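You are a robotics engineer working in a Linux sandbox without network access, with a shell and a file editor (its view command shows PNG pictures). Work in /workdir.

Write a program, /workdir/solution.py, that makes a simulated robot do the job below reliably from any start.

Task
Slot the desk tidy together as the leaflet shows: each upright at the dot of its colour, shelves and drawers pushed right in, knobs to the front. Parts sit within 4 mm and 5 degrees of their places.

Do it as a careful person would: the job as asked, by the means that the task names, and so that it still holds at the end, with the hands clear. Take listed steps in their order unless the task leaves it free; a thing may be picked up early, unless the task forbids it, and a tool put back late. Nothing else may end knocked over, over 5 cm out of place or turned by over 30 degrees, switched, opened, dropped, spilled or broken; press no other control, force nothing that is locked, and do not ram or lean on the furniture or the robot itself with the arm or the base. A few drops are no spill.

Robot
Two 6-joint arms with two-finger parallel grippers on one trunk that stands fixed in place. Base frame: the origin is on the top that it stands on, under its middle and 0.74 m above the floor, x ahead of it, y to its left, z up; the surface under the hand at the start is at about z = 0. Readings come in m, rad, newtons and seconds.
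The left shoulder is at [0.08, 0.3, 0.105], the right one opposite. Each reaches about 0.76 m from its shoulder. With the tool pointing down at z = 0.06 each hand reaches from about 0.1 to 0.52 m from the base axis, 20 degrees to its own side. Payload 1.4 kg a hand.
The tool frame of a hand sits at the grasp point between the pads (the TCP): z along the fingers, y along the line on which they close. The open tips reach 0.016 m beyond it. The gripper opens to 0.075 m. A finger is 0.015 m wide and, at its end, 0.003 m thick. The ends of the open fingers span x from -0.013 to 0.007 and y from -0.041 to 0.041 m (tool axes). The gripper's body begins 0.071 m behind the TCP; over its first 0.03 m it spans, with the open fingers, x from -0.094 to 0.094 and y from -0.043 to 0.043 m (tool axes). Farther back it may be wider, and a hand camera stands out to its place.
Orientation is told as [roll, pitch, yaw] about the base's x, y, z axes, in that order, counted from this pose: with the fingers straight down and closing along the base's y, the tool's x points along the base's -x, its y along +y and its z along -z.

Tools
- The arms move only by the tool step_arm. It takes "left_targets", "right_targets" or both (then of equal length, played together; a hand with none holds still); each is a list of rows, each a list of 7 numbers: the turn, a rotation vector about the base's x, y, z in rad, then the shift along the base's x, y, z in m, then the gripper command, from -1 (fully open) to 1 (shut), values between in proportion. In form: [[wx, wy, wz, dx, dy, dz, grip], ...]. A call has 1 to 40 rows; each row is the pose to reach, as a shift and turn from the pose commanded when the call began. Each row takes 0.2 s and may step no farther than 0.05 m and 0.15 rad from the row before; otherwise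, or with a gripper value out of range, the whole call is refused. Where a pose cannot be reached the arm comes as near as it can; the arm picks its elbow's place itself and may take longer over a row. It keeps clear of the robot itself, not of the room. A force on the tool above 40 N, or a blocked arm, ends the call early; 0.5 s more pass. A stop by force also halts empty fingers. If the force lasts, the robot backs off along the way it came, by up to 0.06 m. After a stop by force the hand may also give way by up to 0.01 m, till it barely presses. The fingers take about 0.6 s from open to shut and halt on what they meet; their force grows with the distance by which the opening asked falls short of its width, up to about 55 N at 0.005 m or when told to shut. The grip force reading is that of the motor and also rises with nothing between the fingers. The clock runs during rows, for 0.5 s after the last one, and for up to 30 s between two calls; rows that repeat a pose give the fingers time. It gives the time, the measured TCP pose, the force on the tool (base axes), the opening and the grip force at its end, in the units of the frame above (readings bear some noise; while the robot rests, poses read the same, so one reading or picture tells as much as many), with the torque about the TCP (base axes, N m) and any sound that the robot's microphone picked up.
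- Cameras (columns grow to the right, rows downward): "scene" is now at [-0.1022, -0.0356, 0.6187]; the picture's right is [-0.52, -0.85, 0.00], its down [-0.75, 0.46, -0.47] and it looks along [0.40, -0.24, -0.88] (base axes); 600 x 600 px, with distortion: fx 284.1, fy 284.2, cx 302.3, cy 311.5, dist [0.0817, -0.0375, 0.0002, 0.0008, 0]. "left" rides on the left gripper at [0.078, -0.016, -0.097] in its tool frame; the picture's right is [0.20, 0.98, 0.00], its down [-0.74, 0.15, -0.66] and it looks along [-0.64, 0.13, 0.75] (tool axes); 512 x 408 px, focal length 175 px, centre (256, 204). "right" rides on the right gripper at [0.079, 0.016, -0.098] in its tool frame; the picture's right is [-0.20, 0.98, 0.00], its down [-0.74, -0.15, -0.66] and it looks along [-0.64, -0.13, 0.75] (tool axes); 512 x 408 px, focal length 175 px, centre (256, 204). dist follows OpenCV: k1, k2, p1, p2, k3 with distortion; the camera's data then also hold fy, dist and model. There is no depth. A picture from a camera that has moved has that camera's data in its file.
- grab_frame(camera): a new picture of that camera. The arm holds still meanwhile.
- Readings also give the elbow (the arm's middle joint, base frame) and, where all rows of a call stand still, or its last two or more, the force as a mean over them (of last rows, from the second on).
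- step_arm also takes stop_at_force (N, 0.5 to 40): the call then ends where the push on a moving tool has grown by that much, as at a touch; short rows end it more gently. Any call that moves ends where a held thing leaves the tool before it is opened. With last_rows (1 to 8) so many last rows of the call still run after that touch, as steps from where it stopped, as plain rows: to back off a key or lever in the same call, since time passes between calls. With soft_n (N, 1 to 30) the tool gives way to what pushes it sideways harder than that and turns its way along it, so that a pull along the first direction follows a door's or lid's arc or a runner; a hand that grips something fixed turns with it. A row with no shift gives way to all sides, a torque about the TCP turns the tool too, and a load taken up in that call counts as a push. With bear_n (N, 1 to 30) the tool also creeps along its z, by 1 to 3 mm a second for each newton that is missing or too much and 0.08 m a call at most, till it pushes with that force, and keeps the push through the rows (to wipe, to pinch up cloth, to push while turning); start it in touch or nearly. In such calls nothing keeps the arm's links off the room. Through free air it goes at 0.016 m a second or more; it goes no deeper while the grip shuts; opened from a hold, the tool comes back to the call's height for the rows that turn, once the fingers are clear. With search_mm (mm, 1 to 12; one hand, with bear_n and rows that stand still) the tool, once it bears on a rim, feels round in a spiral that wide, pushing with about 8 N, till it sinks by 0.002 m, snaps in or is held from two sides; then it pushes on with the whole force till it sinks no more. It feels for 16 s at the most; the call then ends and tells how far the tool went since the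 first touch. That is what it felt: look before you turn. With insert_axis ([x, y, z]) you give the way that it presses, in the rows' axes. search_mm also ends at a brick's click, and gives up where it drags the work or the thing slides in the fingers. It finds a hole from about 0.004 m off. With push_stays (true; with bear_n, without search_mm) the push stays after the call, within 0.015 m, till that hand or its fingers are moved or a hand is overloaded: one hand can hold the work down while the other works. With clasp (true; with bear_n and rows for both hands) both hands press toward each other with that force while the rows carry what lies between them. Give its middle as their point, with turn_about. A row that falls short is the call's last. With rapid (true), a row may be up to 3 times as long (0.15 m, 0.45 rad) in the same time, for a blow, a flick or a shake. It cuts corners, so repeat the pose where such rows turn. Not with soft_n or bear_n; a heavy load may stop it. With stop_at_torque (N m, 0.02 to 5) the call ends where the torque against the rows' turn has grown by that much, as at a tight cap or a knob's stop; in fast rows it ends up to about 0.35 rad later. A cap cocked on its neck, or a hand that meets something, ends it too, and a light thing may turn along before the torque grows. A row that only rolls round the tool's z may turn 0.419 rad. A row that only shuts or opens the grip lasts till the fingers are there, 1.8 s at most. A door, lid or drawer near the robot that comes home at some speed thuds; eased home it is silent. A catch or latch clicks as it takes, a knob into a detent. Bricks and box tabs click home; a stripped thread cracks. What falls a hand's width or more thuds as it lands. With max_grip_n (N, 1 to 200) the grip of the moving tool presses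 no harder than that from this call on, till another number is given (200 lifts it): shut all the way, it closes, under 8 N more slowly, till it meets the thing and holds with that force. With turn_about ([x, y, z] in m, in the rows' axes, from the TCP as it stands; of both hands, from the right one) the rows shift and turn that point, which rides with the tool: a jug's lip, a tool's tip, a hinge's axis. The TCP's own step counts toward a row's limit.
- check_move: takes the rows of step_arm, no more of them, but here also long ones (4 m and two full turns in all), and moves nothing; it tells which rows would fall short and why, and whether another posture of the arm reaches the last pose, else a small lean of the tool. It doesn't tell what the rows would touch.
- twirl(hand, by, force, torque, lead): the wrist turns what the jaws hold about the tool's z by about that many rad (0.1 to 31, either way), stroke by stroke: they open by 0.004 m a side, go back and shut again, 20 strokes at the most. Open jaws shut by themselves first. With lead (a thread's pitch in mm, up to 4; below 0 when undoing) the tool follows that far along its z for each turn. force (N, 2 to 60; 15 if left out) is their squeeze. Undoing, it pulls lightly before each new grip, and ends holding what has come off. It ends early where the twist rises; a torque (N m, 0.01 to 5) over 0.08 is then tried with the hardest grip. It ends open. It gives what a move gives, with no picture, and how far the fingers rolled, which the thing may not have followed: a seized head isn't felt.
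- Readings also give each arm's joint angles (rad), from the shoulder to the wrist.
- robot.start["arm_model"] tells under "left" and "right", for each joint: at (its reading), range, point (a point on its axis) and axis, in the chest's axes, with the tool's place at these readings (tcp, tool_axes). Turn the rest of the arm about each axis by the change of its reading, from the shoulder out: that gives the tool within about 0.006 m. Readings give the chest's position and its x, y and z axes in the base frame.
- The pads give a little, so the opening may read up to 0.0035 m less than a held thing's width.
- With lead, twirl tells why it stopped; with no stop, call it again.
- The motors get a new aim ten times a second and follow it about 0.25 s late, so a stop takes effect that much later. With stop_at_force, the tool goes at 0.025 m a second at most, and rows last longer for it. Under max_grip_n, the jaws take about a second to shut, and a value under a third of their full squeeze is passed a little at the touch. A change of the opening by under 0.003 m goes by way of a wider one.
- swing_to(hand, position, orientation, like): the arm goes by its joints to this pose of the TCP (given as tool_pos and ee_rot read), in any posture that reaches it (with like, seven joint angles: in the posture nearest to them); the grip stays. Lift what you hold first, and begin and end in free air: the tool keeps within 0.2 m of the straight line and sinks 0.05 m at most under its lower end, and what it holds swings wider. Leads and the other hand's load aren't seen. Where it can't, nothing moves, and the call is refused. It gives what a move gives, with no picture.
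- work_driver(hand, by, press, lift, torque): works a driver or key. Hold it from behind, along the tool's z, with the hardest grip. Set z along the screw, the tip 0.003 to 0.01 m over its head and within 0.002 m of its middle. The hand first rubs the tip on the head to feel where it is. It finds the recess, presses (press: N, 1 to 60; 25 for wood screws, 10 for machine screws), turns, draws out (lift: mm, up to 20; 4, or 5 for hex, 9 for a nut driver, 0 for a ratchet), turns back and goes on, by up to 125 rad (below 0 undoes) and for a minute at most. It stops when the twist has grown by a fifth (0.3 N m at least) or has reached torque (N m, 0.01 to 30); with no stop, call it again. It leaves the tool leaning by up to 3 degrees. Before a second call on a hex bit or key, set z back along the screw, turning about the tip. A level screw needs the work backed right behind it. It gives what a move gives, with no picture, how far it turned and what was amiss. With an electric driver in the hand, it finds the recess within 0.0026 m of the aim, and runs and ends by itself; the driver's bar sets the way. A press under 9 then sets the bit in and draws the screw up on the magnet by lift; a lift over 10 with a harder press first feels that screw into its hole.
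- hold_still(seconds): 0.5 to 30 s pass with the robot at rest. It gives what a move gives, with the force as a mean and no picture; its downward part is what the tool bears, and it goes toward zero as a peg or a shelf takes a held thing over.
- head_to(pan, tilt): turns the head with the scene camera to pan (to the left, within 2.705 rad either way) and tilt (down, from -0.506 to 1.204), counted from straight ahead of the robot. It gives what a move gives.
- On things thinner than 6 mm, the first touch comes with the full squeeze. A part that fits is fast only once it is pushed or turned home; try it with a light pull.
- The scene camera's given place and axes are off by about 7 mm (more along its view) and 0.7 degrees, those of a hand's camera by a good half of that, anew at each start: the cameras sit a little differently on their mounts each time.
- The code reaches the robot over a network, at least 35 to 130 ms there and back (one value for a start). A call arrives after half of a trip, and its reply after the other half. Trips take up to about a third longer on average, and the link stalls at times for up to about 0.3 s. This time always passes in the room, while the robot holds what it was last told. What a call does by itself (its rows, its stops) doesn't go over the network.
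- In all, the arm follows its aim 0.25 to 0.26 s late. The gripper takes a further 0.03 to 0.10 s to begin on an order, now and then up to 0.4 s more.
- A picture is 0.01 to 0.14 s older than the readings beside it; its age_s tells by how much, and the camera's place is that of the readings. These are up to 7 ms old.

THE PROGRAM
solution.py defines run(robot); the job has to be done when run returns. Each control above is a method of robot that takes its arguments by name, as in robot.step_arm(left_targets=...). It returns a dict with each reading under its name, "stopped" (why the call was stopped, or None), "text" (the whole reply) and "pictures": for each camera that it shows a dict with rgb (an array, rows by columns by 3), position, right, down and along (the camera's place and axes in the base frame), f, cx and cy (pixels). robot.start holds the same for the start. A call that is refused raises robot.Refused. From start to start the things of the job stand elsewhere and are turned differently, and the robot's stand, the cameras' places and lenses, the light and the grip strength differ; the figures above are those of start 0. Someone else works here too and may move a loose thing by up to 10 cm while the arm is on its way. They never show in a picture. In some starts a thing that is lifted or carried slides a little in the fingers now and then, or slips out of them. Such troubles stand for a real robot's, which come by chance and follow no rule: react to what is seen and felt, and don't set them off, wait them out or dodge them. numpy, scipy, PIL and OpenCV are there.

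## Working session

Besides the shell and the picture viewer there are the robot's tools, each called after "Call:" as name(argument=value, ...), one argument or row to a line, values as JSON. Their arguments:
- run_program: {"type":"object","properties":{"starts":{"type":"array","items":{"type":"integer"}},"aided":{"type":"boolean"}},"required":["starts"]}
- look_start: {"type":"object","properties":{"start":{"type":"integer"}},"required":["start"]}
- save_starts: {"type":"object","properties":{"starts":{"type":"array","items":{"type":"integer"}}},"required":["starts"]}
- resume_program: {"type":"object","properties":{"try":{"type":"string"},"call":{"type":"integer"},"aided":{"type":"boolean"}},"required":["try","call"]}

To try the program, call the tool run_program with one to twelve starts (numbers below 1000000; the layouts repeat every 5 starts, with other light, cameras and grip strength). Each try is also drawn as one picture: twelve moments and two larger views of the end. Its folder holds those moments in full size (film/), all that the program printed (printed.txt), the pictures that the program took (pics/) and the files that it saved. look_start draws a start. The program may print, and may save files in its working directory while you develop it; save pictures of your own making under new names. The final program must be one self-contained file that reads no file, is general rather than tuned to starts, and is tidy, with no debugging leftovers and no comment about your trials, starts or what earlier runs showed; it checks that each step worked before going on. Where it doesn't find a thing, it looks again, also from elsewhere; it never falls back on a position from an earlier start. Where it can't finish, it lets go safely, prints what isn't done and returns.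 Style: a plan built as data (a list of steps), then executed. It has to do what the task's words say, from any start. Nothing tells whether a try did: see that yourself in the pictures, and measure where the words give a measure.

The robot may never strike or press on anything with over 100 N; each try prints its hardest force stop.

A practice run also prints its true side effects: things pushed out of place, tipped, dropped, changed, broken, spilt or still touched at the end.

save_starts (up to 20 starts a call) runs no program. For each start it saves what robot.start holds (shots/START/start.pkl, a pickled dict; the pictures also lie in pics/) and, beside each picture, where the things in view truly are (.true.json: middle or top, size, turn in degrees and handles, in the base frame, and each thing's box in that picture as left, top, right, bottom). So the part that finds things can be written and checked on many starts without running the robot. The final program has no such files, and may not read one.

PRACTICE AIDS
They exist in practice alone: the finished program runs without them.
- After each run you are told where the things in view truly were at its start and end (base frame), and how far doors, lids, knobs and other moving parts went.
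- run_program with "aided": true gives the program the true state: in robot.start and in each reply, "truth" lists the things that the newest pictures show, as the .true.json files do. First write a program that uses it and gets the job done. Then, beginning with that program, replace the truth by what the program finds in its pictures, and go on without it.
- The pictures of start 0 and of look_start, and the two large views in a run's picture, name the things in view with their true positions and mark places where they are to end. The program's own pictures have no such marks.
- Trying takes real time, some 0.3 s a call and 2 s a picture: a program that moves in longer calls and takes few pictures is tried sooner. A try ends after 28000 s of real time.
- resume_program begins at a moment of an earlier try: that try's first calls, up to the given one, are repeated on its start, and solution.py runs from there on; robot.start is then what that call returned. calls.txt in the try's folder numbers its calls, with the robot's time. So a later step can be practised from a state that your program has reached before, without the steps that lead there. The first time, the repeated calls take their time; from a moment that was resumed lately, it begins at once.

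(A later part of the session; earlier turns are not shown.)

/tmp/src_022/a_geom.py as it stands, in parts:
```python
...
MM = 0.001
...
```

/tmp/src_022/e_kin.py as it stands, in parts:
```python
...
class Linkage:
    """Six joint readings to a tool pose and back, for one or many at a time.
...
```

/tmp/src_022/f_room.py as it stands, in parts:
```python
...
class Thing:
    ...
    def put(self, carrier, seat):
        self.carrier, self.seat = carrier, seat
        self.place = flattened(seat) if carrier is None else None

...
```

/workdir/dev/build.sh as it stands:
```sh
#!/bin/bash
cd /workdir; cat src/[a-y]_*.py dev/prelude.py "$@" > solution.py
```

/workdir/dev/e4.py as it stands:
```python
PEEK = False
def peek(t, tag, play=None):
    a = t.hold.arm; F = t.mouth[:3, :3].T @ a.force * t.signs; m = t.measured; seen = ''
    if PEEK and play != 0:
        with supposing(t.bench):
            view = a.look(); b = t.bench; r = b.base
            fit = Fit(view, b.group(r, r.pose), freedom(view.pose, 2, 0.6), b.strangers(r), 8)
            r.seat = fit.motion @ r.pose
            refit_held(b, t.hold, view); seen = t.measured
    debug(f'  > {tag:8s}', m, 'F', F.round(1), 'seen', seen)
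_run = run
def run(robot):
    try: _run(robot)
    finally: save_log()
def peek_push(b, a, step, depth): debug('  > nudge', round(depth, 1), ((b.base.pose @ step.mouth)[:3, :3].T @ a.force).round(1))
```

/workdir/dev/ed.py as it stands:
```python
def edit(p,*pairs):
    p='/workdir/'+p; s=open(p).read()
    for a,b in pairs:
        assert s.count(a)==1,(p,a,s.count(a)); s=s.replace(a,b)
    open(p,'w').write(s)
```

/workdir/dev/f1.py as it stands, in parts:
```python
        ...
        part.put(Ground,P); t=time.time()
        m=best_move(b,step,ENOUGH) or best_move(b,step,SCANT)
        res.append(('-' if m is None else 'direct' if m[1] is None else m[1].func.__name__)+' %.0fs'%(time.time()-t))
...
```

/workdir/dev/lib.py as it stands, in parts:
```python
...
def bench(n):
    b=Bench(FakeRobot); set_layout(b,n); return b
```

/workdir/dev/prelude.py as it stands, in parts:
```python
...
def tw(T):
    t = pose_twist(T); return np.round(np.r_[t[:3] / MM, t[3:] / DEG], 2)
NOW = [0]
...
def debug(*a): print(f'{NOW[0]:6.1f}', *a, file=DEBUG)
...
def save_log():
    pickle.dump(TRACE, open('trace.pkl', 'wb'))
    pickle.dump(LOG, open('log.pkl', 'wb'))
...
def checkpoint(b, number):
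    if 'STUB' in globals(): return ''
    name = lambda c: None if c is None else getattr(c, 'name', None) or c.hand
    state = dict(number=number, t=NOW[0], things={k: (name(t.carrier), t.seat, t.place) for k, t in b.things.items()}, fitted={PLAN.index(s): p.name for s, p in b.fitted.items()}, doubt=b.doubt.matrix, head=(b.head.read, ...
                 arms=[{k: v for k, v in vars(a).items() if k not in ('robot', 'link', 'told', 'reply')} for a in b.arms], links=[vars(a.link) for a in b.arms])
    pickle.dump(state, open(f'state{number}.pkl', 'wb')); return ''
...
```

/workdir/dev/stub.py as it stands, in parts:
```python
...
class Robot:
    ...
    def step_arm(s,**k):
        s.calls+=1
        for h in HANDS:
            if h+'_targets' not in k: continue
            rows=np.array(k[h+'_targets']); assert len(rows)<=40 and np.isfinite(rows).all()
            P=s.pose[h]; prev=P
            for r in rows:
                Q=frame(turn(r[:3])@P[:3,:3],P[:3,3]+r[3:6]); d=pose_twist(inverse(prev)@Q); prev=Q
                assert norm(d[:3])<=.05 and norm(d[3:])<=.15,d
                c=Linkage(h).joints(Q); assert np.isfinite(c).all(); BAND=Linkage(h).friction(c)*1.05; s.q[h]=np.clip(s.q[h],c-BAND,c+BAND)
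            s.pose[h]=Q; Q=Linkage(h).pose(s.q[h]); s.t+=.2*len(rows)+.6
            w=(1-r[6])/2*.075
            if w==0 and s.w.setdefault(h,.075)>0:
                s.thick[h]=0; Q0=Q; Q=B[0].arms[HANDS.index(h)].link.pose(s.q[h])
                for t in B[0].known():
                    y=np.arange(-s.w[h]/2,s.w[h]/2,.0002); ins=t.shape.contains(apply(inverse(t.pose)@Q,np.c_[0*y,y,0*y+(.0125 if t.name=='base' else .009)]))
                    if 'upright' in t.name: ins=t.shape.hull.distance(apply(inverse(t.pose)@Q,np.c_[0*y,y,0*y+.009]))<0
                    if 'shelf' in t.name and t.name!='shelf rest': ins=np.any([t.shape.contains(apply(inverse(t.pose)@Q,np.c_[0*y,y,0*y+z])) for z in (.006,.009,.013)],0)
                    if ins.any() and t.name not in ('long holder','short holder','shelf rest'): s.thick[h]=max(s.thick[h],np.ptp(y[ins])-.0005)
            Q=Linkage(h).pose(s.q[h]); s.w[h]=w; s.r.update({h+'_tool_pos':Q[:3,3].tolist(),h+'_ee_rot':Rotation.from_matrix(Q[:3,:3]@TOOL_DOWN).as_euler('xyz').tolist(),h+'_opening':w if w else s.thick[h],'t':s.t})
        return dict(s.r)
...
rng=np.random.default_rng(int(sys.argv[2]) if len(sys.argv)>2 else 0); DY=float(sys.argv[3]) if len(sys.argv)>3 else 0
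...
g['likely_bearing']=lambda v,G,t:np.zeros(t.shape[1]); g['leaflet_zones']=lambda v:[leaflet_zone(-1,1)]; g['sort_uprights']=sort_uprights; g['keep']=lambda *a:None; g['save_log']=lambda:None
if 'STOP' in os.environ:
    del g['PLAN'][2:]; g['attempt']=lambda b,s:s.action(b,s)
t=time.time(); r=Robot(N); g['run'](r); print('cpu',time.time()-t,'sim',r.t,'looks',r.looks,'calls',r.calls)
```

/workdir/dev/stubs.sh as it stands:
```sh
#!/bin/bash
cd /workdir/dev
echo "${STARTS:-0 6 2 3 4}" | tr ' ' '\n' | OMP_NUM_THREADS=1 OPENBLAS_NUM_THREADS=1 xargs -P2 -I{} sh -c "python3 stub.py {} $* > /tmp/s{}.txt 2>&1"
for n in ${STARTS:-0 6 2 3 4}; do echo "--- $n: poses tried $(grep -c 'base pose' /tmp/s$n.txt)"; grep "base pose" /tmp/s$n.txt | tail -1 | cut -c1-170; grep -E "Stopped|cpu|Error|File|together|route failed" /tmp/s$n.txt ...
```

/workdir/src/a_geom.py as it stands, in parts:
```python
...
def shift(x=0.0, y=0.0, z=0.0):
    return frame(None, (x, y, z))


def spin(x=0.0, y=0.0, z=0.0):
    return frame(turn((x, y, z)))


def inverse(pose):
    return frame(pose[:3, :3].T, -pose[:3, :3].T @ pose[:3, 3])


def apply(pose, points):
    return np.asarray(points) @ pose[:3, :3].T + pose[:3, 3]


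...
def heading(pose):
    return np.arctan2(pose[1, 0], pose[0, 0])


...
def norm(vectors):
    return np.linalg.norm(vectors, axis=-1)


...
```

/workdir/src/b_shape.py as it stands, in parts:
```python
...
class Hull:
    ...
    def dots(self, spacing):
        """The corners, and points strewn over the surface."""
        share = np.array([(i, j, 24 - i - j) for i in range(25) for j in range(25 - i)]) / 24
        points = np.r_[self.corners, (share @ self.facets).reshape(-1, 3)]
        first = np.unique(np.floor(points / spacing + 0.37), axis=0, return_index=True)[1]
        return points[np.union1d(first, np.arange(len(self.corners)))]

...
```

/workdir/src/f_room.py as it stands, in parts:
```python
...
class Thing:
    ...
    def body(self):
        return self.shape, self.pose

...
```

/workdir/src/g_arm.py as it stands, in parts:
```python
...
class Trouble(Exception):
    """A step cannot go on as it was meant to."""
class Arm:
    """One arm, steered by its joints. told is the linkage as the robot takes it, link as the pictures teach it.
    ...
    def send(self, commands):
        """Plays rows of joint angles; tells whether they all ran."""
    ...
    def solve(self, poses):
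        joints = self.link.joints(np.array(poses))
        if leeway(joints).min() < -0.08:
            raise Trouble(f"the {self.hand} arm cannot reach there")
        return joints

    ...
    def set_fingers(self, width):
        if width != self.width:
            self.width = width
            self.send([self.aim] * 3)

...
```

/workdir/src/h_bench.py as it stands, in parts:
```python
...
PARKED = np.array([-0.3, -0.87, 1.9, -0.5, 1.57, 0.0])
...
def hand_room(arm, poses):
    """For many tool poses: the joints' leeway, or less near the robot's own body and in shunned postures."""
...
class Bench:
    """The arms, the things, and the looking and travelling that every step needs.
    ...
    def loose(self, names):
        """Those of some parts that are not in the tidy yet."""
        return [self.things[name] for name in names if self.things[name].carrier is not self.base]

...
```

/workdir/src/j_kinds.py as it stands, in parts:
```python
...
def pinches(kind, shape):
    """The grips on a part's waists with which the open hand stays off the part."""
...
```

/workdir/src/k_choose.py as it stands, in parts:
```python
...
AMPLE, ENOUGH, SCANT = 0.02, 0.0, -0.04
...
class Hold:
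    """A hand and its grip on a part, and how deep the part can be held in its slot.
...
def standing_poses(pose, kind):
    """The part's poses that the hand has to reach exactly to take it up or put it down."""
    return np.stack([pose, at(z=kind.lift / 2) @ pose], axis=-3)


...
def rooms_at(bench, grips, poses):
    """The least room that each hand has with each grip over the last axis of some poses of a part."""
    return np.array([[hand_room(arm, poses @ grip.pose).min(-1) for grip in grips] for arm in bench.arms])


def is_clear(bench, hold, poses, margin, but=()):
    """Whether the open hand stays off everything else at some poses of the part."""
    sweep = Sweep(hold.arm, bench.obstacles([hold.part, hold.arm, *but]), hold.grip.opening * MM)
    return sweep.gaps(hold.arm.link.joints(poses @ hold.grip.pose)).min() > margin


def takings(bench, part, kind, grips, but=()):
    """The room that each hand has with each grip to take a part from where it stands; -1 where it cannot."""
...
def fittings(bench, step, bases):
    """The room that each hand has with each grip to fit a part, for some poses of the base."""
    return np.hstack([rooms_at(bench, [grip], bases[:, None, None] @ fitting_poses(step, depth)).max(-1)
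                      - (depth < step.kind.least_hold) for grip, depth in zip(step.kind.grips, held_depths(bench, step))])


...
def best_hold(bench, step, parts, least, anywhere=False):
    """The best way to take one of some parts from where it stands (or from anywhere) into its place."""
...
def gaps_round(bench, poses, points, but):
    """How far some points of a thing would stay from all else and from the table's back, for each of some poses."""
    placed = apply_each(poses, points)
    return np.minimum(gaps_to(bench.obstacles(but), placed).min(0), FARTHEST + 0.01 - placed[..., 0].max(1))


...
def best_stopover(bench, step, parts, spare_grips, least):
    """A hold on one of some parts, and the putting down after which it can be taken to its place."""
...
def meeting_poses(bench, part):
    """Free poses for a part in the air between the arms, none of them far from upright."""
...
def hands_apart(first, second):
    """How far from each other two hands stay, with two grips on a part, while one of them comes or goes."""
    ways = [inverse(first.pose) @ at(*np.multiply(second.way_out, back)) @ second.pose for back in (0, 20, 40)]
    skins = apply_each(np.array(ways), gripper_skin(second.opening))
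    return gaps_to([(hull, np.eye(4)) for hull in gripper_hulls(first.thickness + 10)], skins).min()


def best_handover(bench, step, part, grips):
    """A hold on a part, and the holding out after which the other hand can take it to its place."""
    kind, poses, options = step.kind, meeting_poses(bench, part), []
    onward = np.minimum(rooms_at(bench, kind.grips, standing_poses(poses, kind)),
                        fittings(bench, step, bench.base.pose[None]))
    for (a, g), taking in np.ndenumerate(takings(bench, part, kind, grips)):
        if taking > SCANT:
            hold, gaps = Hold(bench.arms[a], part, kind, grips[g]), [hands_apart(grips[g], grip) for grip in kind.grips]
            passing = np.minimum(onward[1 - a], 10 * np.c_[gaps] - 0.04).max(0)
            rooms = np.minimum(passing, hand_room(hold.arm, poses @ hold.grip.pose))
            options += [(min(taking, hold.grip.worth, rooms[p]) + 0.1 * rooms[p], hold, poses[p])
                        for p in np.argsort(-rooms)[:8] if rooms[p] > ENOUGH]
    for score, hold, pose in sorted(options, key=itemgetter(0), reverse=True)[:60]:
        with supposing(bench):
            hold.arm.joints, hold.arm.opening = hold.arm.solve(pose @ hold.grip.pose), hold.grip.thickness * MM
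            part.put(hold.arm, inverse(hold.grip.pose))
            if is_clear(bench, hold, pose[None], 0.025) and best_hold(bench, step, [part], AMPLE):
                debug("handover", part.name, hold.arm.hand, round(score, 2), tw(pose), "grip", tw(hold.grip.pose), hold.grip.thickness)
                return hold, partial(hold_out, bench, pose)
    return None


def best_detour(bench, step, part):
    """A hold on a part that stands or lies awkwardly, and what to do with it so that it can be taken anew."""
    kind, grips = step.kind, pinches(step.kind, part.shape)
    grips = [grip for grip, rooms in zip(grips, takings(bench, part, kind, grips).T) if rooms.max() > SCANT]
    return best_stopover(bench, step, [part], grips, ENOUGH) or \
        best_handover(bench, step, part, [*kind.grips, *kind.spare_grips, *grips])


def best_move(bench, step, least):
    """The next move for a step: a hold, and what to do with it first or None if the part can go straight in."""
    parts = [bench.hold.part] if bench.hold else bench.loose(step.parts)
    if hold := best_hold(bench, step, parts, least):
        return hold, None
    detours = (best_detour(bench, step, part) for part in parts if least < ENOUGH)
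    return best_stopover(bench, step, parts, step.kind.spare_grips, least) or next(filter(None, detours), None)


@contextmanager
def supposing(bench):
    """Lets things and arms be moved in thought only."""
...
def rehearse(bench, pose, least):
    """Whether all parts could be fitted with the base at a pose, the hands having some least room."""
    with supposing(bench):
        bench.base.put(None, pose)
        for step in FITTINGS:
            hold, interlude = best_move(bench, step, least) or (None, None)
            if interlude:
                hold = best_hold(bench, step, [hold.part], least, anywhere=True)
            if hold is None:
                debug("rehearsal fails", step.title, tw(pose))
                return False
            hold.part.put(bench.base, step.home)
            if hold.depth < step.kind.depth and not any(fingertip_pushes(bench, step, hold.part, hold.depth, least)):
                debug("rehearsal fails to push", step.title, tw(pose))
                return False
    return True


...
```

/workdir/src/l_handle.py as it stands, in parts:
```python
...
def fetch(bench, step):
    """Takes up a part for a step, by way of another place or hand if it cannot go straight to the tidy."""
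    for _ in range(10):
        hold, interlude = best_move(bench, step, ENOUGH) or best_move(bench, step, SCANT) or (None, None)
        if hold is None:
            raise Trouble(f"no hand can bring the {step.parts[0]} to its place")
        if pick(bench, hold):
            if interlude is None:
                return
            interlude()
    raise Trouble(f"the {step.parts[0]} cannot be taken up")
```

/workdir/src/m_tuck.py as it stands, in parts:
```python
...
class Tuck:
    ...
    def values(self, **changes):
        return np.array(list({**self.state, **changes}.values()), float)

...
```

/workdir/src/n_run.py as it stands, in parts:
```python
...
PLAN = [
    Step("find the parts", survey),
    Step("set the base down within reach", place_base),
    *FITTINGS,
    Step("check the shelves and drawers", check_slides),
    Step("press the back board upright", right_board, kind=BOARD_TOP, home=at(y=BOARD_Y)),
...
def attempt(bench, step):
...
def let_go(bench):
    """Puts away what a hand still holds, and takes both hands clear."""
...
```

```bash
cd /workdir/dev; cat > p_tmp.py <<'EOF'
from ed import edit
s=open('/workdir/src/k_choose.py').read()
a,b=s.index('def best_handover('),s.index('@contextmanager')
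s=s[:a]+'''def best_handover(bench, step, part, grips):
    """A hold on a part, and the holding out after which the other hand can take it on.

    The other hand had best take it straight to its place; it may also pass it back once, or put it down.
    """
    kind, poses, options = step.kind, meeting_poses(bench, part), []
    may_relay = part.carrier not in bench.arms
    onward = np.minimum(rooms_at(bench, kind.grips, standing_poses(poses, kind)),
                        fittings(bench, step, bench.base.pose[None]))
    for (a, g), taking in np.ndenumerate(takings(bench, part, kind, grips)):
        if taking > SCANT:
            hold, gaps = Hold(bench.arms[a], part, kind, grips[g]), [hands_apart(grips[g], grip) for grip in kind.grips]
            giving = np.minimum(hand_room(hold.arm, poses @ hold.grip.pose), 0.4)
            passing = np.minimum(onward[1 - a], 10 * np.c_[gaps] - 0.04).max(0).clip(min=0 if may_relay else -1)
            scores = np.minimum(np.minimum(giving, passing), min(taking + 0.06, hold.grip.worth))
            scores += 0.1 * (giving + min(taking, hold.grip.worth) - np.abs(poses[:, 1, 3]))
            options += [(scores[p], hold, poses[p]) for p in np.argsort(-scores)[:4] if giving[p] > AMPLE]
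    for score, hold, pose in sorted(options, key=itemgetter(0), reverse=True)[:24]:
        with supposing(bench):
            hold.arm.joints, hold.arm.opening = hold.arm.solve(pose @ hold.grip.pose), hold.grip.thickness * MM
            part.put(hold.arm, inverse(hold.grip.pose))
            if is_clear(bench, hold, pose[None], 0.025) and best_move(bench, step, AMPLE, may_relay):
                debug("handover", part.name, hold.arm.hand, round(score, 2), tw(pose), "grip", tw(hold.grip.pose), hold.grip.thickness)
                return hold, partial(hold_out, bench, pose)
    return None


def best_detour(bench, step, part):
    """A hold on a part that stands or lies awkwardly, and what to do with it so that it can be taken anew."""
    kind, grips = step.kind, pinches(step.kind, part.shape)
    grips = [grip for grip, rooms in zip(grips, takings(bench, part, kind, grips).T) if rooms.max() > SCANT]
    return (best_stopover(bench, step, [part], grips, ENOUGH)
            or best_handover(bench, step, part, [*kind.grips, *kind.spare_grips, *grips]))


def best_move(bench, step, least, with_detours):
    """The next move for a step: a hold, and what to do with it first or None if the part can go straight in."""
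    parts = bench.loose(step.parts)
    parts = [part for part in parts if part.carrier in bench.arms] or parts
    if hold := best_hold(bench, step, parts, least):
        return hold, None
    detours = (best_detour(bench, step, part) for part in parts if with_detours)
    return best_stopover(bench, step, parts, step.kind.spare_grips, least) or next(filter(None, detours), None)


'''+s[b:]
open('/workdir/src/k_choose.py','w').write(s)
edit('src/k_choose.py',
('best_move(bench, step, least) or (None, None)','best_move(bench, step, least, least < ENOUGH) or (None, None)'))
edit('src/l_handle.py',
('''        hold, interlude = best_move(bench, step, ENOUGH) or best_move(bench, step, SCANT) or (None, None)
        if hold is None:
            raise Trouble(f"no hand can bring the {step.parts[0]} to its place")
''','''        move = best_move(bench, step, ENOUGH, False) or best_move(bench, step, SCANT, True)
        if move is None:
            raise Trouble(f"no hand can bring the {step.parts[0]} to its place")
        hold, interlude = move
'''))
EOF
python3 p_tmp.py; sed -i 's/best_move(b,step,ENOUGH) or best_move(b,step,SCANT)/best_move(b,step,ENOUGH,False) or best_move(b,step,SCANT,True)/' f1.py
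export OMP_NUM_THREADS=1 OPENBLAS_NUM_THREADS=1; (V=1 python3 f1.py 3 > /tmp/o1.txt 2>&1 & V=1 python3 f1.py 0 > /tmp/o2.txt 2>&1; wait); grep -vE "handover|stopover" /tmp/o1.txt /tmp/o2.txt -h | cut -c1-200
```

```text
     none [0.24 0.04 0.  ] [0 0]
3 red upright [0.   1.57 0.  ] ['hold_out 0s', '- 0s', 'hold_out 0s', 'hold_out 0s']
     none [ 0.35 -0.06  0.  ] [0 0]
     none [ 0.34 -0.07  0.  ] [0 0]
3 red upright [-0.   -1.57 -0.  ] ['- 0s', 'hold_out 0s', 'hold_out 0s', '- 0s']
     none [ 0.33 -0.    0.  ] [0 0]
     none [ 0.14 -0.21  0.  ] [0 0]
3 blue upright [0.   1.57 0.  ] ['hold_out 0s', 'hold_out 0s', '- 0s', '- 0s']
     none [ 0.37 -0.09  0.  ] [0 0]
     none [ 0.12 -0.19  0.  ] [0 0]
     none [ 0.12 -0.19  0.  ] [0 0]
3 blue upright [-0.   -1.57 -0.  ] ['hold_out 0s', '- 0s', '- 0s', '- 0s']
     none [0.32 0.36 0.  ] [0 0]
3 panda rail [1.57 0.   0.  ] ['hold_out 1s', 'hold_out 2s', '- 0s', 'hold_out 2s']
     none [0.31 0.39 0.  ] [0 0]
3 panda rail [-1.57 -0.   -0.  ] ['hold_out 3s', 'hold_out 1s', 'hold_out 1s', '- 0s']
3 lemon panel [1.57 0.   0.  ] ['hold_out 1s', 'hold_out 6s', 'hold_out 1s', 'hold_out 1s']
3 lemon panel [-1.57 -0.   -0.  ] ['hold_out 2s', 'hold_out 1s', 'hold_out 11s', 'hold_out 2s']
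3 shelf 1 [0. 0. 0.] ['set_down 0s', 'set_down 0s', 'set_down 0s', 'set_down 0s']
     none [ 0.14 -0.29  0.02] [0 0]
3 pink drawer [0.   1.57 0.  ] ['hold_out 1s', 'hold_out 1s', '- 1s', 'hold_out 1s']
     none [ 0.15 -0.27  0.05] [0 0]
3 pink drawer [-1.57 -0.   -0.  ] ['direct 0s', 'hold_out 2s', 'direct 0s', '- 1s']
3 pink drawer [0.   3.14 0.  ] ['hold_out 1s', 'hold_out 1s', 'hold_out 2s', 'hold_out 1s']
3 purple drawer [-0.   -1.57 -0.  ] ['hold_out 1s', 'hold_out 1s', 'set_down 0s', 'hold_out 1s']
3 purple drawer [-1.57 -0.   -0.  ] ['direct 0s', 'hold_out 1s', 'direct 0s', 'direct 0s']
3 purple drawer [0.   3.14 0.  ] ['hold_out 1s', 'hold_out 1s', 'hold_out 1s', 'hold_out 1s']
     none [ 0.13 -0.41  0.  ] [0 0]
     none [ 0.13 -0.47  0.  ] [0 0]
     none [ 0.28 -0.67  0.  ] [0 0]
     none [ 0.3  -0.82  0.  ] [0 0]
0 red upright [0.   1.57 0.  ] ['- 0s', '- 0s', '- 0s', '- 0s']
     none [ 0.13 -0.43  0.  ] [0 0]
     none [ 0.32 -0.75  0.  ] [0 0]
     none [ 0.36 -0.77  0.  ] [0 0]
0 red upright [-0.   -1.57 -0.  ] ['hold_out 1s', '- 0s', '- 0s', '- 0s']
     none [ 0.33 -0.75  0.  ] [0 0]
     none [ 0.18 -0.49  0.  ] [0 0]
0 blue upright [0.   1.57 0.  ] ['- 0s', '- 0s', 'hold_out 0s', 'hold_out 0s']
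     none [ 0.27 -0.68  0.  ] [0 0]
     none [ 0.15 -0.4   0.  ] [0 0]
0 blue upright [-0.   -1.57 -0.  ] ['hold_out 0s', '- 0s', 'hold_out 0s', '- 0s']
0 panda rail [1.57 0.   0.  ] ['hold_out 1s', 'hold_out 1s', 'hold_out 1s', 'hold_out 1s']
     none [ 0.32 -0.02  0.  ] [0 0]
     none [ 0.31 -0.12  0.  ] [0 0]
0 panda rail [-1.57 -0.   -0.  ] ['hold_out 1s', '- 0s', '- 0s', 'hold_out 1s']
0 lemon panel [1.57 0.   0.  ] ['hold_out 1s', 'hold_out 1s', 'hold_out 1s', 'hold_out 1s']
0 lemon panel [-1.57 -0.   -0.  ] ['hold_out 1s', 'hold_out 1s', 'hold_out 9s', 'hold_out 1s']
0 shelf 1 [0. 0. 0.] ['set_down 0s', 'set_down 0s', 'set_down 0s', 'set_down 0s']
0 pink drawer [0.   1.57 0.  ] ['hold_out 1s', 'hold_out 2s', 'hold_out 1s', 'hold_out 2s']
0 pink drawer [-1.57 -0.   -0.  ] ['set_down 0s', 'direct 0s', 'set_down 1s', 'hold_out 2s']
0 pink drawer [0.   3.14 0.  ] ['hold_out 1s', 'hold_out 2s', 'hold_out 1s', 'hold_out 1s']
0 purple drawer [-0.   -1.57 -0.  ] ['hold_out 1s', 'hold_out 2s', 'hold_out 2s', 'hold_out 1s']
0 purple drawer [-1.57 -0.   -0.  ] ['set_down 1s', 'hold_out 1s', 'set_down 1s', 'hold_out 1s']
0 purple drawer [0.   3.14 0.  ] ['hold_out 2s', 'hold_out 1s', 'hold_out 1s', 'hold_out 1s']
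```

```bash
cd /workdir; dev/build.sh dev/e4.py; time dev/stubs.sh; cat dev/rnd.sh dev/rs.sh
```

```text
--- 0: poses tried 2
  32.4 base pose [ 310.   -371.22   -0.     -0.     -0.   -172.5 ] 0.011 [0.23 0.23 0.23 0.25 0.16 0.22 0.23 0.25 0.21 0.16 0.25 0.09 0.09]
The desk tidy is together.
cpu 29.909191131591797 sim 1081.400000000001 looks 144 calls 395
--- 6: poses tried 1
  41.0 base pose [325.   104.84  -0.     0.     0.   -67.5 ] 0.022 [0.21 0.15 0.23 0.23 0.23 0.18 0.14 0.13 0.16 0.12 0.11 0.25 0.25]
The desk tidy is together.
cpu 29.903322458267212 sim 1251.8000000000013 looks 154 calls 443
--- 2: poses tried 1
  42.0 base pose [325.   102.84  -0.     0.     0.   -67.5 ] 0.01 [0.2  0.15 0.15 0.23 0.23 0.2  0.18 0.2  0.21 0.21 0.12 0.16 0.22]
 134.0 route failed 0.025 [[0.01 0.01]] [71, 362] [ 1.64 -0.37  2.3   1.28  2.65  1.64] [1.44 0.3  1.83 0.06 2.47 0.63]
The desk tidy is together.
cpu 33.772613286972046 sim 1284.8000000000027 looks 159 calls 454
--- 3: poses tried 1
  41.8 base pose [325.   156.89  -0.     0.     0.   -37.5 ] 0.012 [0.18 0.2  0.11 0.23 0.23 0.22 0.2  0.12 0.23 0.15 0.13 0.16 0.25]
The desk tidy is together.
cpu 28.44396185874939 sim 1231.6000000000024 looks 159 calls 451
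--- 4: poses tried 1
  43.4 base pose [370.   -30.87  -0.     0.     0.   -82.5 ] 0.018 [0.13 0.23 0.14 0.24 0.22 0.23 0.25 0.25 0.23 0.18 0.12 0.25 0.25]
The desk tidy is together.
cpu 29.035781383514404 sim 1232.000000000001 looks 154 calls 428
#!/bin/bash
# rnd.sh first last : whole job, kinematic, on random layouts
export OMP_NUM_THREADS=1 OPENBLAS_NUM_THREADS=1 RND=1; mkdir -p /tmp/r; cd /workdir/dev; cp ../solution.py /tmp/r/solution.py; export SOL=/tmp/r/solution.py
for s in ${SEEDS:-$(seq $1 $2)}; do if [ $((s%4)) = 0 ]; then echo 0 $s -0.4; elif [ $((s%8)) = 1 ]; then echo 3 $s -0.2; elif [ $((s%16)) = 7 ]; then echo 3 $s 0.15; else echo 3 $s 0; fi; done | xargs -P${P:-2} -L1 sh -c 'python3 stub.py $0 $1 $2 > /tmp/r/$1.txt 2>&1'
#!/bin/bash
n=0; for f in $(find /tmp/r -name '*.txt' -newer /tmp/r/solution.py | sort -V); do r=$(grep -E 'Stopped|together|Error' $f | tail -1 | cut -c1-110); n=$((n+1)); case "$r" in *together*) ;; *) echo "$(basename $f .txt) $r";; esac; done; echo "of $n"
real	1m28.564s
user	2m30.319s
sys	0m1.538s
```

```bash
cd /workdir/dev; cat > e6.py <<'EOF'
# drop test: the whole logic, with a drop after the first lift of some parts
FAR_AT, ARMED, LOST = [None], [False], [False]
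_move, _pick = Arm.move, pick
def move(arm, path):
    if FAR_AT[0] is None: return _move(arm, path)
    path = np.array(path); pos = arm.link.pose(path)[:, :3, 3]
    n = int(np.searchsorted(np.r_[0, np.cumsum(norm(np.diff(pos, axis=0)))], FAR_AT[0]))
    if np.abs(path[-1] - PARKED).max() < .1: return _move(arm, path)
    if n > 1: _move(arm, path[:n])
    debug('DROP', round(FAR_AT[0], 2), tw(arm.pose)); FAR_AT[0] = None
    arm.set_fingers(min(arm.opening + 0.008, 0.075)); arm.send([arm.aim] * 3); LOST[0] = True; arm.set_fingers(0); LOST[0] = False
    raise Trouble('dropped')
Arm.move = move
def pick(b, hold):
    ok = _pick(b, hold)
    if ok and ARMED[0]: ARMED[0] = False; FAR_AT[0] = max(RNG.uniform(-0.04, 0.22), 0)
    return ok
def run(robot):
    global RNG
    b = Bench(robot); RNG = np.random.default_rng(SEED + int(abs(robot.start['left_tool_pos'][0] * 1e4 + robot.start['right_tool_pos'][1] * 1e4 + robot.start['pictures']['scene']['rgb'].sum())))
    mode = MODE or 'AB'[int(RNG.integers(2))]
    todo = {'A': [(0, 0), (1, 1), (3, 1), (4, 1), (5, 1), (6, 1), (2, 1)], 'B': [(k, k > 6) for k in range(15)], 'C': [(k, k > 2) for k in range(15)]}[mode]
    try:
        for number, drop in todo:
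            step = PLAN[number]; ARMED[0] = drop
            debug('STEP', number, step.title, checkpoint(b, number))
            try:
                attempt(b, step); print(mode, number, 'ok', round(NOW[0]))
            except Trouble as t:
                print(mode, number, 'FAILED', t, round(NOW[0])); debug('FAILED', t); FAR_AT[0] = None; let_go(b)
                if number < 2 or b.hold: return
    finally: save_log()
EOF
python3 - <<'EOF'
s=open('/workdir/dev/stub.py').read()
s=s.replace("            Q=Linkage(h).pose(s.q[h]); s.w[h]=w;","            if g.get('LOST',[0])[0]: s.thick[h]=0\n            Q=Linkage(h).pose(s.q[h]); s.w[h]=w;")
s=s.replace("if 'STOP' in os.environ:","""def fake_lie(views,body,others,lumps,area):
    b=B[0]; part=[t for t in b.things.values() if t.shape is body[0]][0]; c=part.middle
    flats={'upright':[Y*1.57,-Y*1.57,0*X],'rail':[X*1.57,-X*1.57],'panel':[X*1.57,-X*1.57],'board':[0*X],'drawer':[Y*1.57,-X*1.57,Y*3.14,0*X]}.get(part.name.split()[-1],[0*X]); flat=flats[rng.integers(len(flats))]
    for _ in range(3000):
        P=spin(z=rng.uniform(0,6.28) if flat.any() else heading(body[1]))@spin(*flat)@shift(*-part.shape.middle); P=shift(*c[:2]+rng.normal(size=2)*.08,-apply(P,part.shape.hull.corners)[:,2].min())@P
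        if gaps_round(b,P[None],part.shape.hull.dots(.01),[part])[0]>0.02 and apply(P,part.shape.middle)[0]>.16: break
    return .9,P
g['likely_lie']=fake_lie
_refit=Bench.refit; Bench.refit=lambda s,v,p,sp,q: q!=0.6 and _refit(s,v,p,sp,q)
if 'STOP' in os.environ:""")
open('/workdir/dev/stub.py','w').write(s)
EOF
echo "MODE, SEED = 'C', 0" > mode.py; cd ..; dev/build.sh dev/e4.py dev/mode.py dev/e6.py; time STARTS="6 2 3 4" dev/stubs.sh; grep -hE "^C |Trying" /tmp/s[6234].txt | cut -c1-150
```

```text
--- 6: poses tried 1
  41.0 base pose [325.   104.84  -0.     0.     0.   -67.5 ] 0.022 [0.21 0.15 0.23 0.23 0.23 0.18 0.14 0.13 0.16 0.12 0.11 0.25 0.25]
cpu 59.91806769371033 sim 3038.9999999999864 looks 403 calls 917
--- 2: poses tried 1
  42.0 base pose [325.   102.84  -0.     0.     0.   -67.5 ] 0.01 [0.2  0.15 0.15 0.23 0.23 0.2  0.18 0.2  0.21 0.21 0.12 0.16 0.22]
 134.0 route failed 0.025 [[0.01 0.01]] [71, 362] [ 1.64 -0.37  2.3   1.28  2.65  1.64] [1.44 0.3  1.83 0.06 2.47 0.63]
cpu 289.36475706100464 sim 3263.3999999999837 looks 478 calls 929
--- 3: poses tried 1
  41.8 base pose [325.   156.89  -0.     0.     0.   -37.5 ] 0.012 [0.18 0.2  0.11 0.23 0.23 0.22 0.2  0.12 0.23 0.15 0.13 0.16 0.25]
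cpu 474.80982756614685 sim 3440.599999999981 looks 456 calls 994
--- 4: poses tried 1
  43.4 base pose [370.   -30.87  -0.     0.     0.   -82.5 ] 0.018 [0.13 0.23 0.14 0.24 0.22 0.23 0.25 0.25 0.23 0.18 0.12 0.25 0.25]
cpu 66.93857526779175 sim 3042.3999999999833 looks 407 calls 948
C 0 ok 42
C 1 ok 65
C 2 ok 113
Trying again to stand the red upright at its dot: dropped.
Trying again to stand the red upright at its dot: the red upright is not between the fingers.
Trying again to stand the red upright at its dot: the red upright is not between the fingers.
C 3 FAILED the red upright is not between the fingers 380
Trying again to stand the yellow upright at its dot: dropped.
Trying again to stand the yellow upright at its dot: no hand can bring the yellow upright to its place.
Trying again to stand the yellow upright at its dot: no hand can bring the yellow upright to its place.
C 4 FAILED no hand can bring the yellow upright to its place 611
Trying again to stand the green upright at its dot: dropped.
Trying again to stand the green upright at its dot: the green upright is not between the fingers.
Trying again to stand the green upright at its dot: no hand can bring the green upright to its place.
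C 5 FAILED the green upright is not between the fingers 931
Trying again to stand the blue upright at its dot: dropped.
Trying again to stand the blue upright at its dot: no hand can bring the blue upright to its place.
Trying again to stand the blue upright at its dot: the blue upright is not between the fingers.
C 6 ok 1321
Trying again to slot the panda rail over the uprights: dropped.
Trying again to slot the panda rail over the uprights: the panda rail is not between the fingers.
Trying again to slot the panda rail over the uprights: the panda rail is not between the fingers.
C 7 FAILED the panda rail is not between the fingers 1519
Trying again to slide the lemon panel down the middle: dropped.
Trying again to slide the lemon panel down the middle: the lemon panel is not between the fingers.
Trying again to slide the lemon panel down the middle: the lemon panel is not between the fingers.
C 8 FAILED the lemon panel is not between the fingers 1725
Trying again to push in the left shelf: dropped.
C 9 ok 1949
Trying again to push in the lower right shelf: dropped.
C 10 ok 2173
Trying again to push in the upper right shelf: dropped.
Trying again to push in the upper right shelf: no hand can bring the shelf 1 to its place.
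Trying again to push in the upper right shelf: no hand can bring the shelf 1 to its place.
C 11 ok 2731
Trying again to push in the pink drawer: dropped.
C 12 ok 2885
Trying again to push in the mint drawer: dropped.
C 13 ok 3066
Trying again to push in the purple drawer: dropped.
C 14 ok 3263
C 0 ok 42
C 1 ok 65
C 2 ok 113
Trying again to stand the red upright at its dot: dropped.
Trying again to stand the red upright at its dot: the red upright is not between the fingers.
Trying again to stand the red upright at its dot: the red upright is not between the fingers.
C 3 FAILED the red upright is not between the fingers 395
Trying again to stand the yellow upright at its dot: dropped.
C 4 ok 596
Trying again to stand the green upright at its dot: dropped.
Trying again to stand the green upright at its dot: the green upright is not between the fingers.
Trying again to stand the green upright at its dot: the green upright is not between the fingers.
C 5 FAILED the green upright is not between the fingers 933
Trying again to stand the blue upright at its dot: dropped.
C 6 ok 1157
Trying again to slot the panda rail over the uprights: dropped.
Trying again to slot the panda rail over the uprights: no hand can bring the panda rail to its place.
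Trying again to slot the panda rail over the uprights: no hand can bring the panda rail to its place.
C 7 FAILED the panda rail is not between the fingers 1432
Trying again to slide the lemon panel down the middle: dropped.
Trying again to slide the lemon panel down the middle: no hand can bring the lemon panel to its place.
Trying again to slide the lemon panel down the middle: the lemon panel is not between the fingers.
C 8 FAILED the lemon panel is not between the fingers 1730
Trying again to push in the left shelf: dropped.
C 9 ok 1990
Trying again to push in the lower right shelf: dropped.
C 10 ok 2216
Trying again to push in the upper right shelf: dropped.
C 11 ok 2394
Trying again to push in the pink drawer: no hand can bring the pink drawer to its place.
Trying again to push in the pink drawer: dropped.
C 12 ok 2803
Trying again to push in the mint drawer: dropped.
Trying again to push in the mint drawer: the mint drawer is not between the fingers.
Trying again to push in the mint drawer: the mint drawer is not between the fingers.
C 13 ok 3117
Trying again to push in the purple drawer: dropped.
Trying again to push in the purple drawer: the purple drawer is not between the fingers.
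Trying again to push in the purple drawer: the purple drawer is not between the fingers.
C 14 ok 3441
C 0 ok 43
C 1 ok 68
C 2 ok 128
Trying again to stand the red upright at its dot: dropped.
Trying again to stand the red upright at its dot: the red upright is not between the fingers.
Trying again to stand the red upright at its dot: the red upright is not between the fingers.
C 3 ok 434
Trying again to stand the yellow upright at its dot: dropped.
Trying again to stand the yellow upright at its dot: the yellow upright is not between the fingers.
Trying again to stand the yellow upright at its dot: the yellow upright is not between the fingers.
C 4 ok 785
Trying again to stand the green upright at its dot: dropped.
Trying again to stand the green upright at its dot: the green upright is not between the fingers.
Trying again to stand the green upright at its dot: the green upright is not between the fingers.
C 5 ok 1149
Trying again to stand the blue upright at its dot: dropped.
Trying again to stand the blue upright at its dot: the blue upright is not between the fingers.
C 6 ok 1442
Trying again to slot the panda rail over the uprights: dropped.
Trying again to slot the panda rail over the uprights: the panda rail is not between the fingers.
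Trying again to slot the panda rail over the uprights: the panda rail is not between the fingers.
C 7 FAILED the panda rail is not between the fingers 1640
Trying again to slide the lemon panel down the middle: dropped.
Trying again to slide the lemon panel down the middle: the lemon panel is not between the fingers.
Trying again to slide the lemon panel down the middle: the lemon panel is not between the fingers.
C 8 FAILED the lemon panel is not between the fingers 1849
Trying again to push in the left shelf: dropped.
C 9 ok 2059
Trying again to push in the lower right shelf: dropped.
C 10 ok 2297
Trying again to push in the upper right shelf: dropped.
C 11 ok 2477
Trying again to push in the pink drawer: dropped.
C 12 ok 2663
Trying again to push in the mint drawer: dropped.
C 13 ok 2854
Trying again to push in the purple drawer: dropped.
C 14 ok 3042
C 0 ok 41
C 1 ok 64
C 2 ok 111
Trying again to stand the red upright at its dot: dropped.
Trying again to stand the red upright at its dot: the red upright is not between the fingers.
Trying again to stand the red upright at its dot: the red upright is not between the fingers.
C 3 FAILED the red upright is not between the fingers 465
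Trying again to stand the yellow upright at its dot: dropped.
C 4 ok 684
Trying again to stand the green upright at its dot: dropped.
Trying again to stand the green upright at its dot: the green upright is not between the fingers.
Trying again to stand the green upright at its dot: the green upright is not between the fingers.
C 5 FAILED the green upright is not between the fingers 999
Trying again to stand the blue upright at its dot: dropped.
C 6 ok 1228
Trying again to slot the panda rail over the uprights: dropped.
Trying again to slot the panda rail over the uprights: the panda rail is not between the fingers.
Trying again to slot the panda rail over the uprights: the panda rail is not between the fingers.
C 7 FAILED the panda rail is not between the fingers 1427
Trying again to slide the lemon panel down the middle: dropped.
Trying again to slide the lemon panel down the middle: the lemon panel is not between the fingers.
Trying again to slide the lemon panel down the middle: the lemon panel is not between the fingers.
C 8 FAILED the lemon panel is not between the fingers 1641
Trying again to push in the left shelf: dropped.
C 9 ok 1881
Trying again to push in the lower right shelf: dropped.
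C 10 ok 2118
Trying again to push in the upper right shelf: no hand can bring the shelf 1 to its place.
Trying again to push in the upper right shelf: dropped.
C 11 ok 2450
Trying again to push in the pink drawer: dropped.
C 12 ok 2651
Trying again to push in the mint drawer: dropped.
C 13 ok 2875
Trying again to push in the purple drawer: dropped.
Trying again to push in the purple drawer: the purple drawer is not between the fingers.
Trying again to push in the purple drawer: the purple drawer is not between the fingers.
C 14 FAILED the purple drawer is not between the fingers 3028
real	8m55.505s
user	14m39.175s
sys	0m2.272s
```

```bash
cd /workdir/dev; grep -nE "handover|gripped|grip |FALLEN|stopover|hold " /tmp/s6.txt | cut -c1-190 | sed -n 1,40p
```

```text
55:  41.0 hold stand the back board in the base back board left 2 14 0.21
56:  41.0 hold stand the red upright at its dot red upright right 5 14 0.15
57:  41.0 hold stand the yellow upright at its dot yellow upright right 3 14 0.22
58:  41.0 hold stand the green upright at its dot green upright right 2 14 0.23
59:  41.0 hold stand the blue upright at its dot blue upright right 2 14 0.23
60:  41.0 hold slot the panda rail over the uprights panda rail left 0 14 0.18
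61:  41.0 hold slide the lemon panel down the middle lemon panel left 2 84 0.14
63:  41.0 hold push in the left shelf shelf 1 left 1 42 0.09
65:  41.0 hold push in the lower right shelf shelf 3 left 1 42 0.18
66:  41.0 stopover shelf 3 left 0.12 [354.79 356.43  20.     0.     0.   -89.  ]
67:  41.0 hold push in the lower right shelf shelf 3 left 0 58 0.25
69:  41.0 hold push in the upper right shelf shelf 2 left 3 60 0.19
70:  41.0 stopover shelf 2 left 0.07 [354.79 356.43  20.     0.     0.   -89.  ]
71:  41.0 hold push in the upper right shelf shelf 2 right 0 72 0.25
73:  41.0 hold push in the pink drawer pink drawer right 0 40 0.24
74:  41.0 stopover pink drawer right 0.18 [150.   -95.16   0.     0.     0.   -67.5 ]
75:  41.0 hold push in the pink drawer pink drawer right 0 40 0.24
77:  41.0 hold push in the mint drawer mint drawer right 0 40 0.25
79:  41.0 hold push in the purple drawer purple drawer right 0 56 0.25
90:  51.2 gripped base [ 0.07 -0.03 -0.02  0.01  0.01  0.  ] 0.06289999999999961
101:  63.6 hold stand the back board in the base back board left 2 14 0.21
102:  63.6 hold stand the red upright at its dot red upright right 5 14 0.15
103:  63.6 hold stand the yellow upright at its dot yellow upright right 3 14 0.22
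104:  63.6 hold stand the green upright at its dot green upright right 2 14 0.23
105:  63.6 hold stand the blue upright at its dot blue upright right 2 14 0.23
106:  63.6 hold slot the panda rail over the uprights panda rail left 0 14 0.18
107:  63.6 hold slide the lemon panel down the middle lemon panel left 2 84 0.14
109:  63.6 hold push in the left shelf shelf 1 left 1 42 0.09
111:  63.6 hold push in the lower right shelf shelf 3 left 1 42 0.18
112:  63.6 stopover shelf 3 left 0.12 [354.79 356.43  20.     0.     0.   -89.  ]
113:  63.6 hold push in the lower right shelf shelf 3 left 0 58 0.25
115:  63.6 hold push in the upper right shelf shelf 2 left 3 60 0.19
116:  63.6 stopover shelf 2 left 0.07 [354.79 356.43  20.     0.     0.   -89.  ]
117:  63.6 hold push in the upper right shelf shelf 2 right 0 72 0.25
119:  63.6 hold push in the pink drawer pink drawer right 0 40 0.24
120:  63.6 stopover pink drawer right 0.18 [150.   -95.16   0.     0.     0.   -67.5 ]
121:  63.6 hold push in the pink drawer pink drawer right 0 40 0.24
123:  63.6 hold push in the mint drawer mint drawer right 0 40 0.25
125:  63.6 hold push in the purple drawer purple drawer right 0 56 0.25
151:  63.6 hold stand the back board in the base back board left 2 14 0.21
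```

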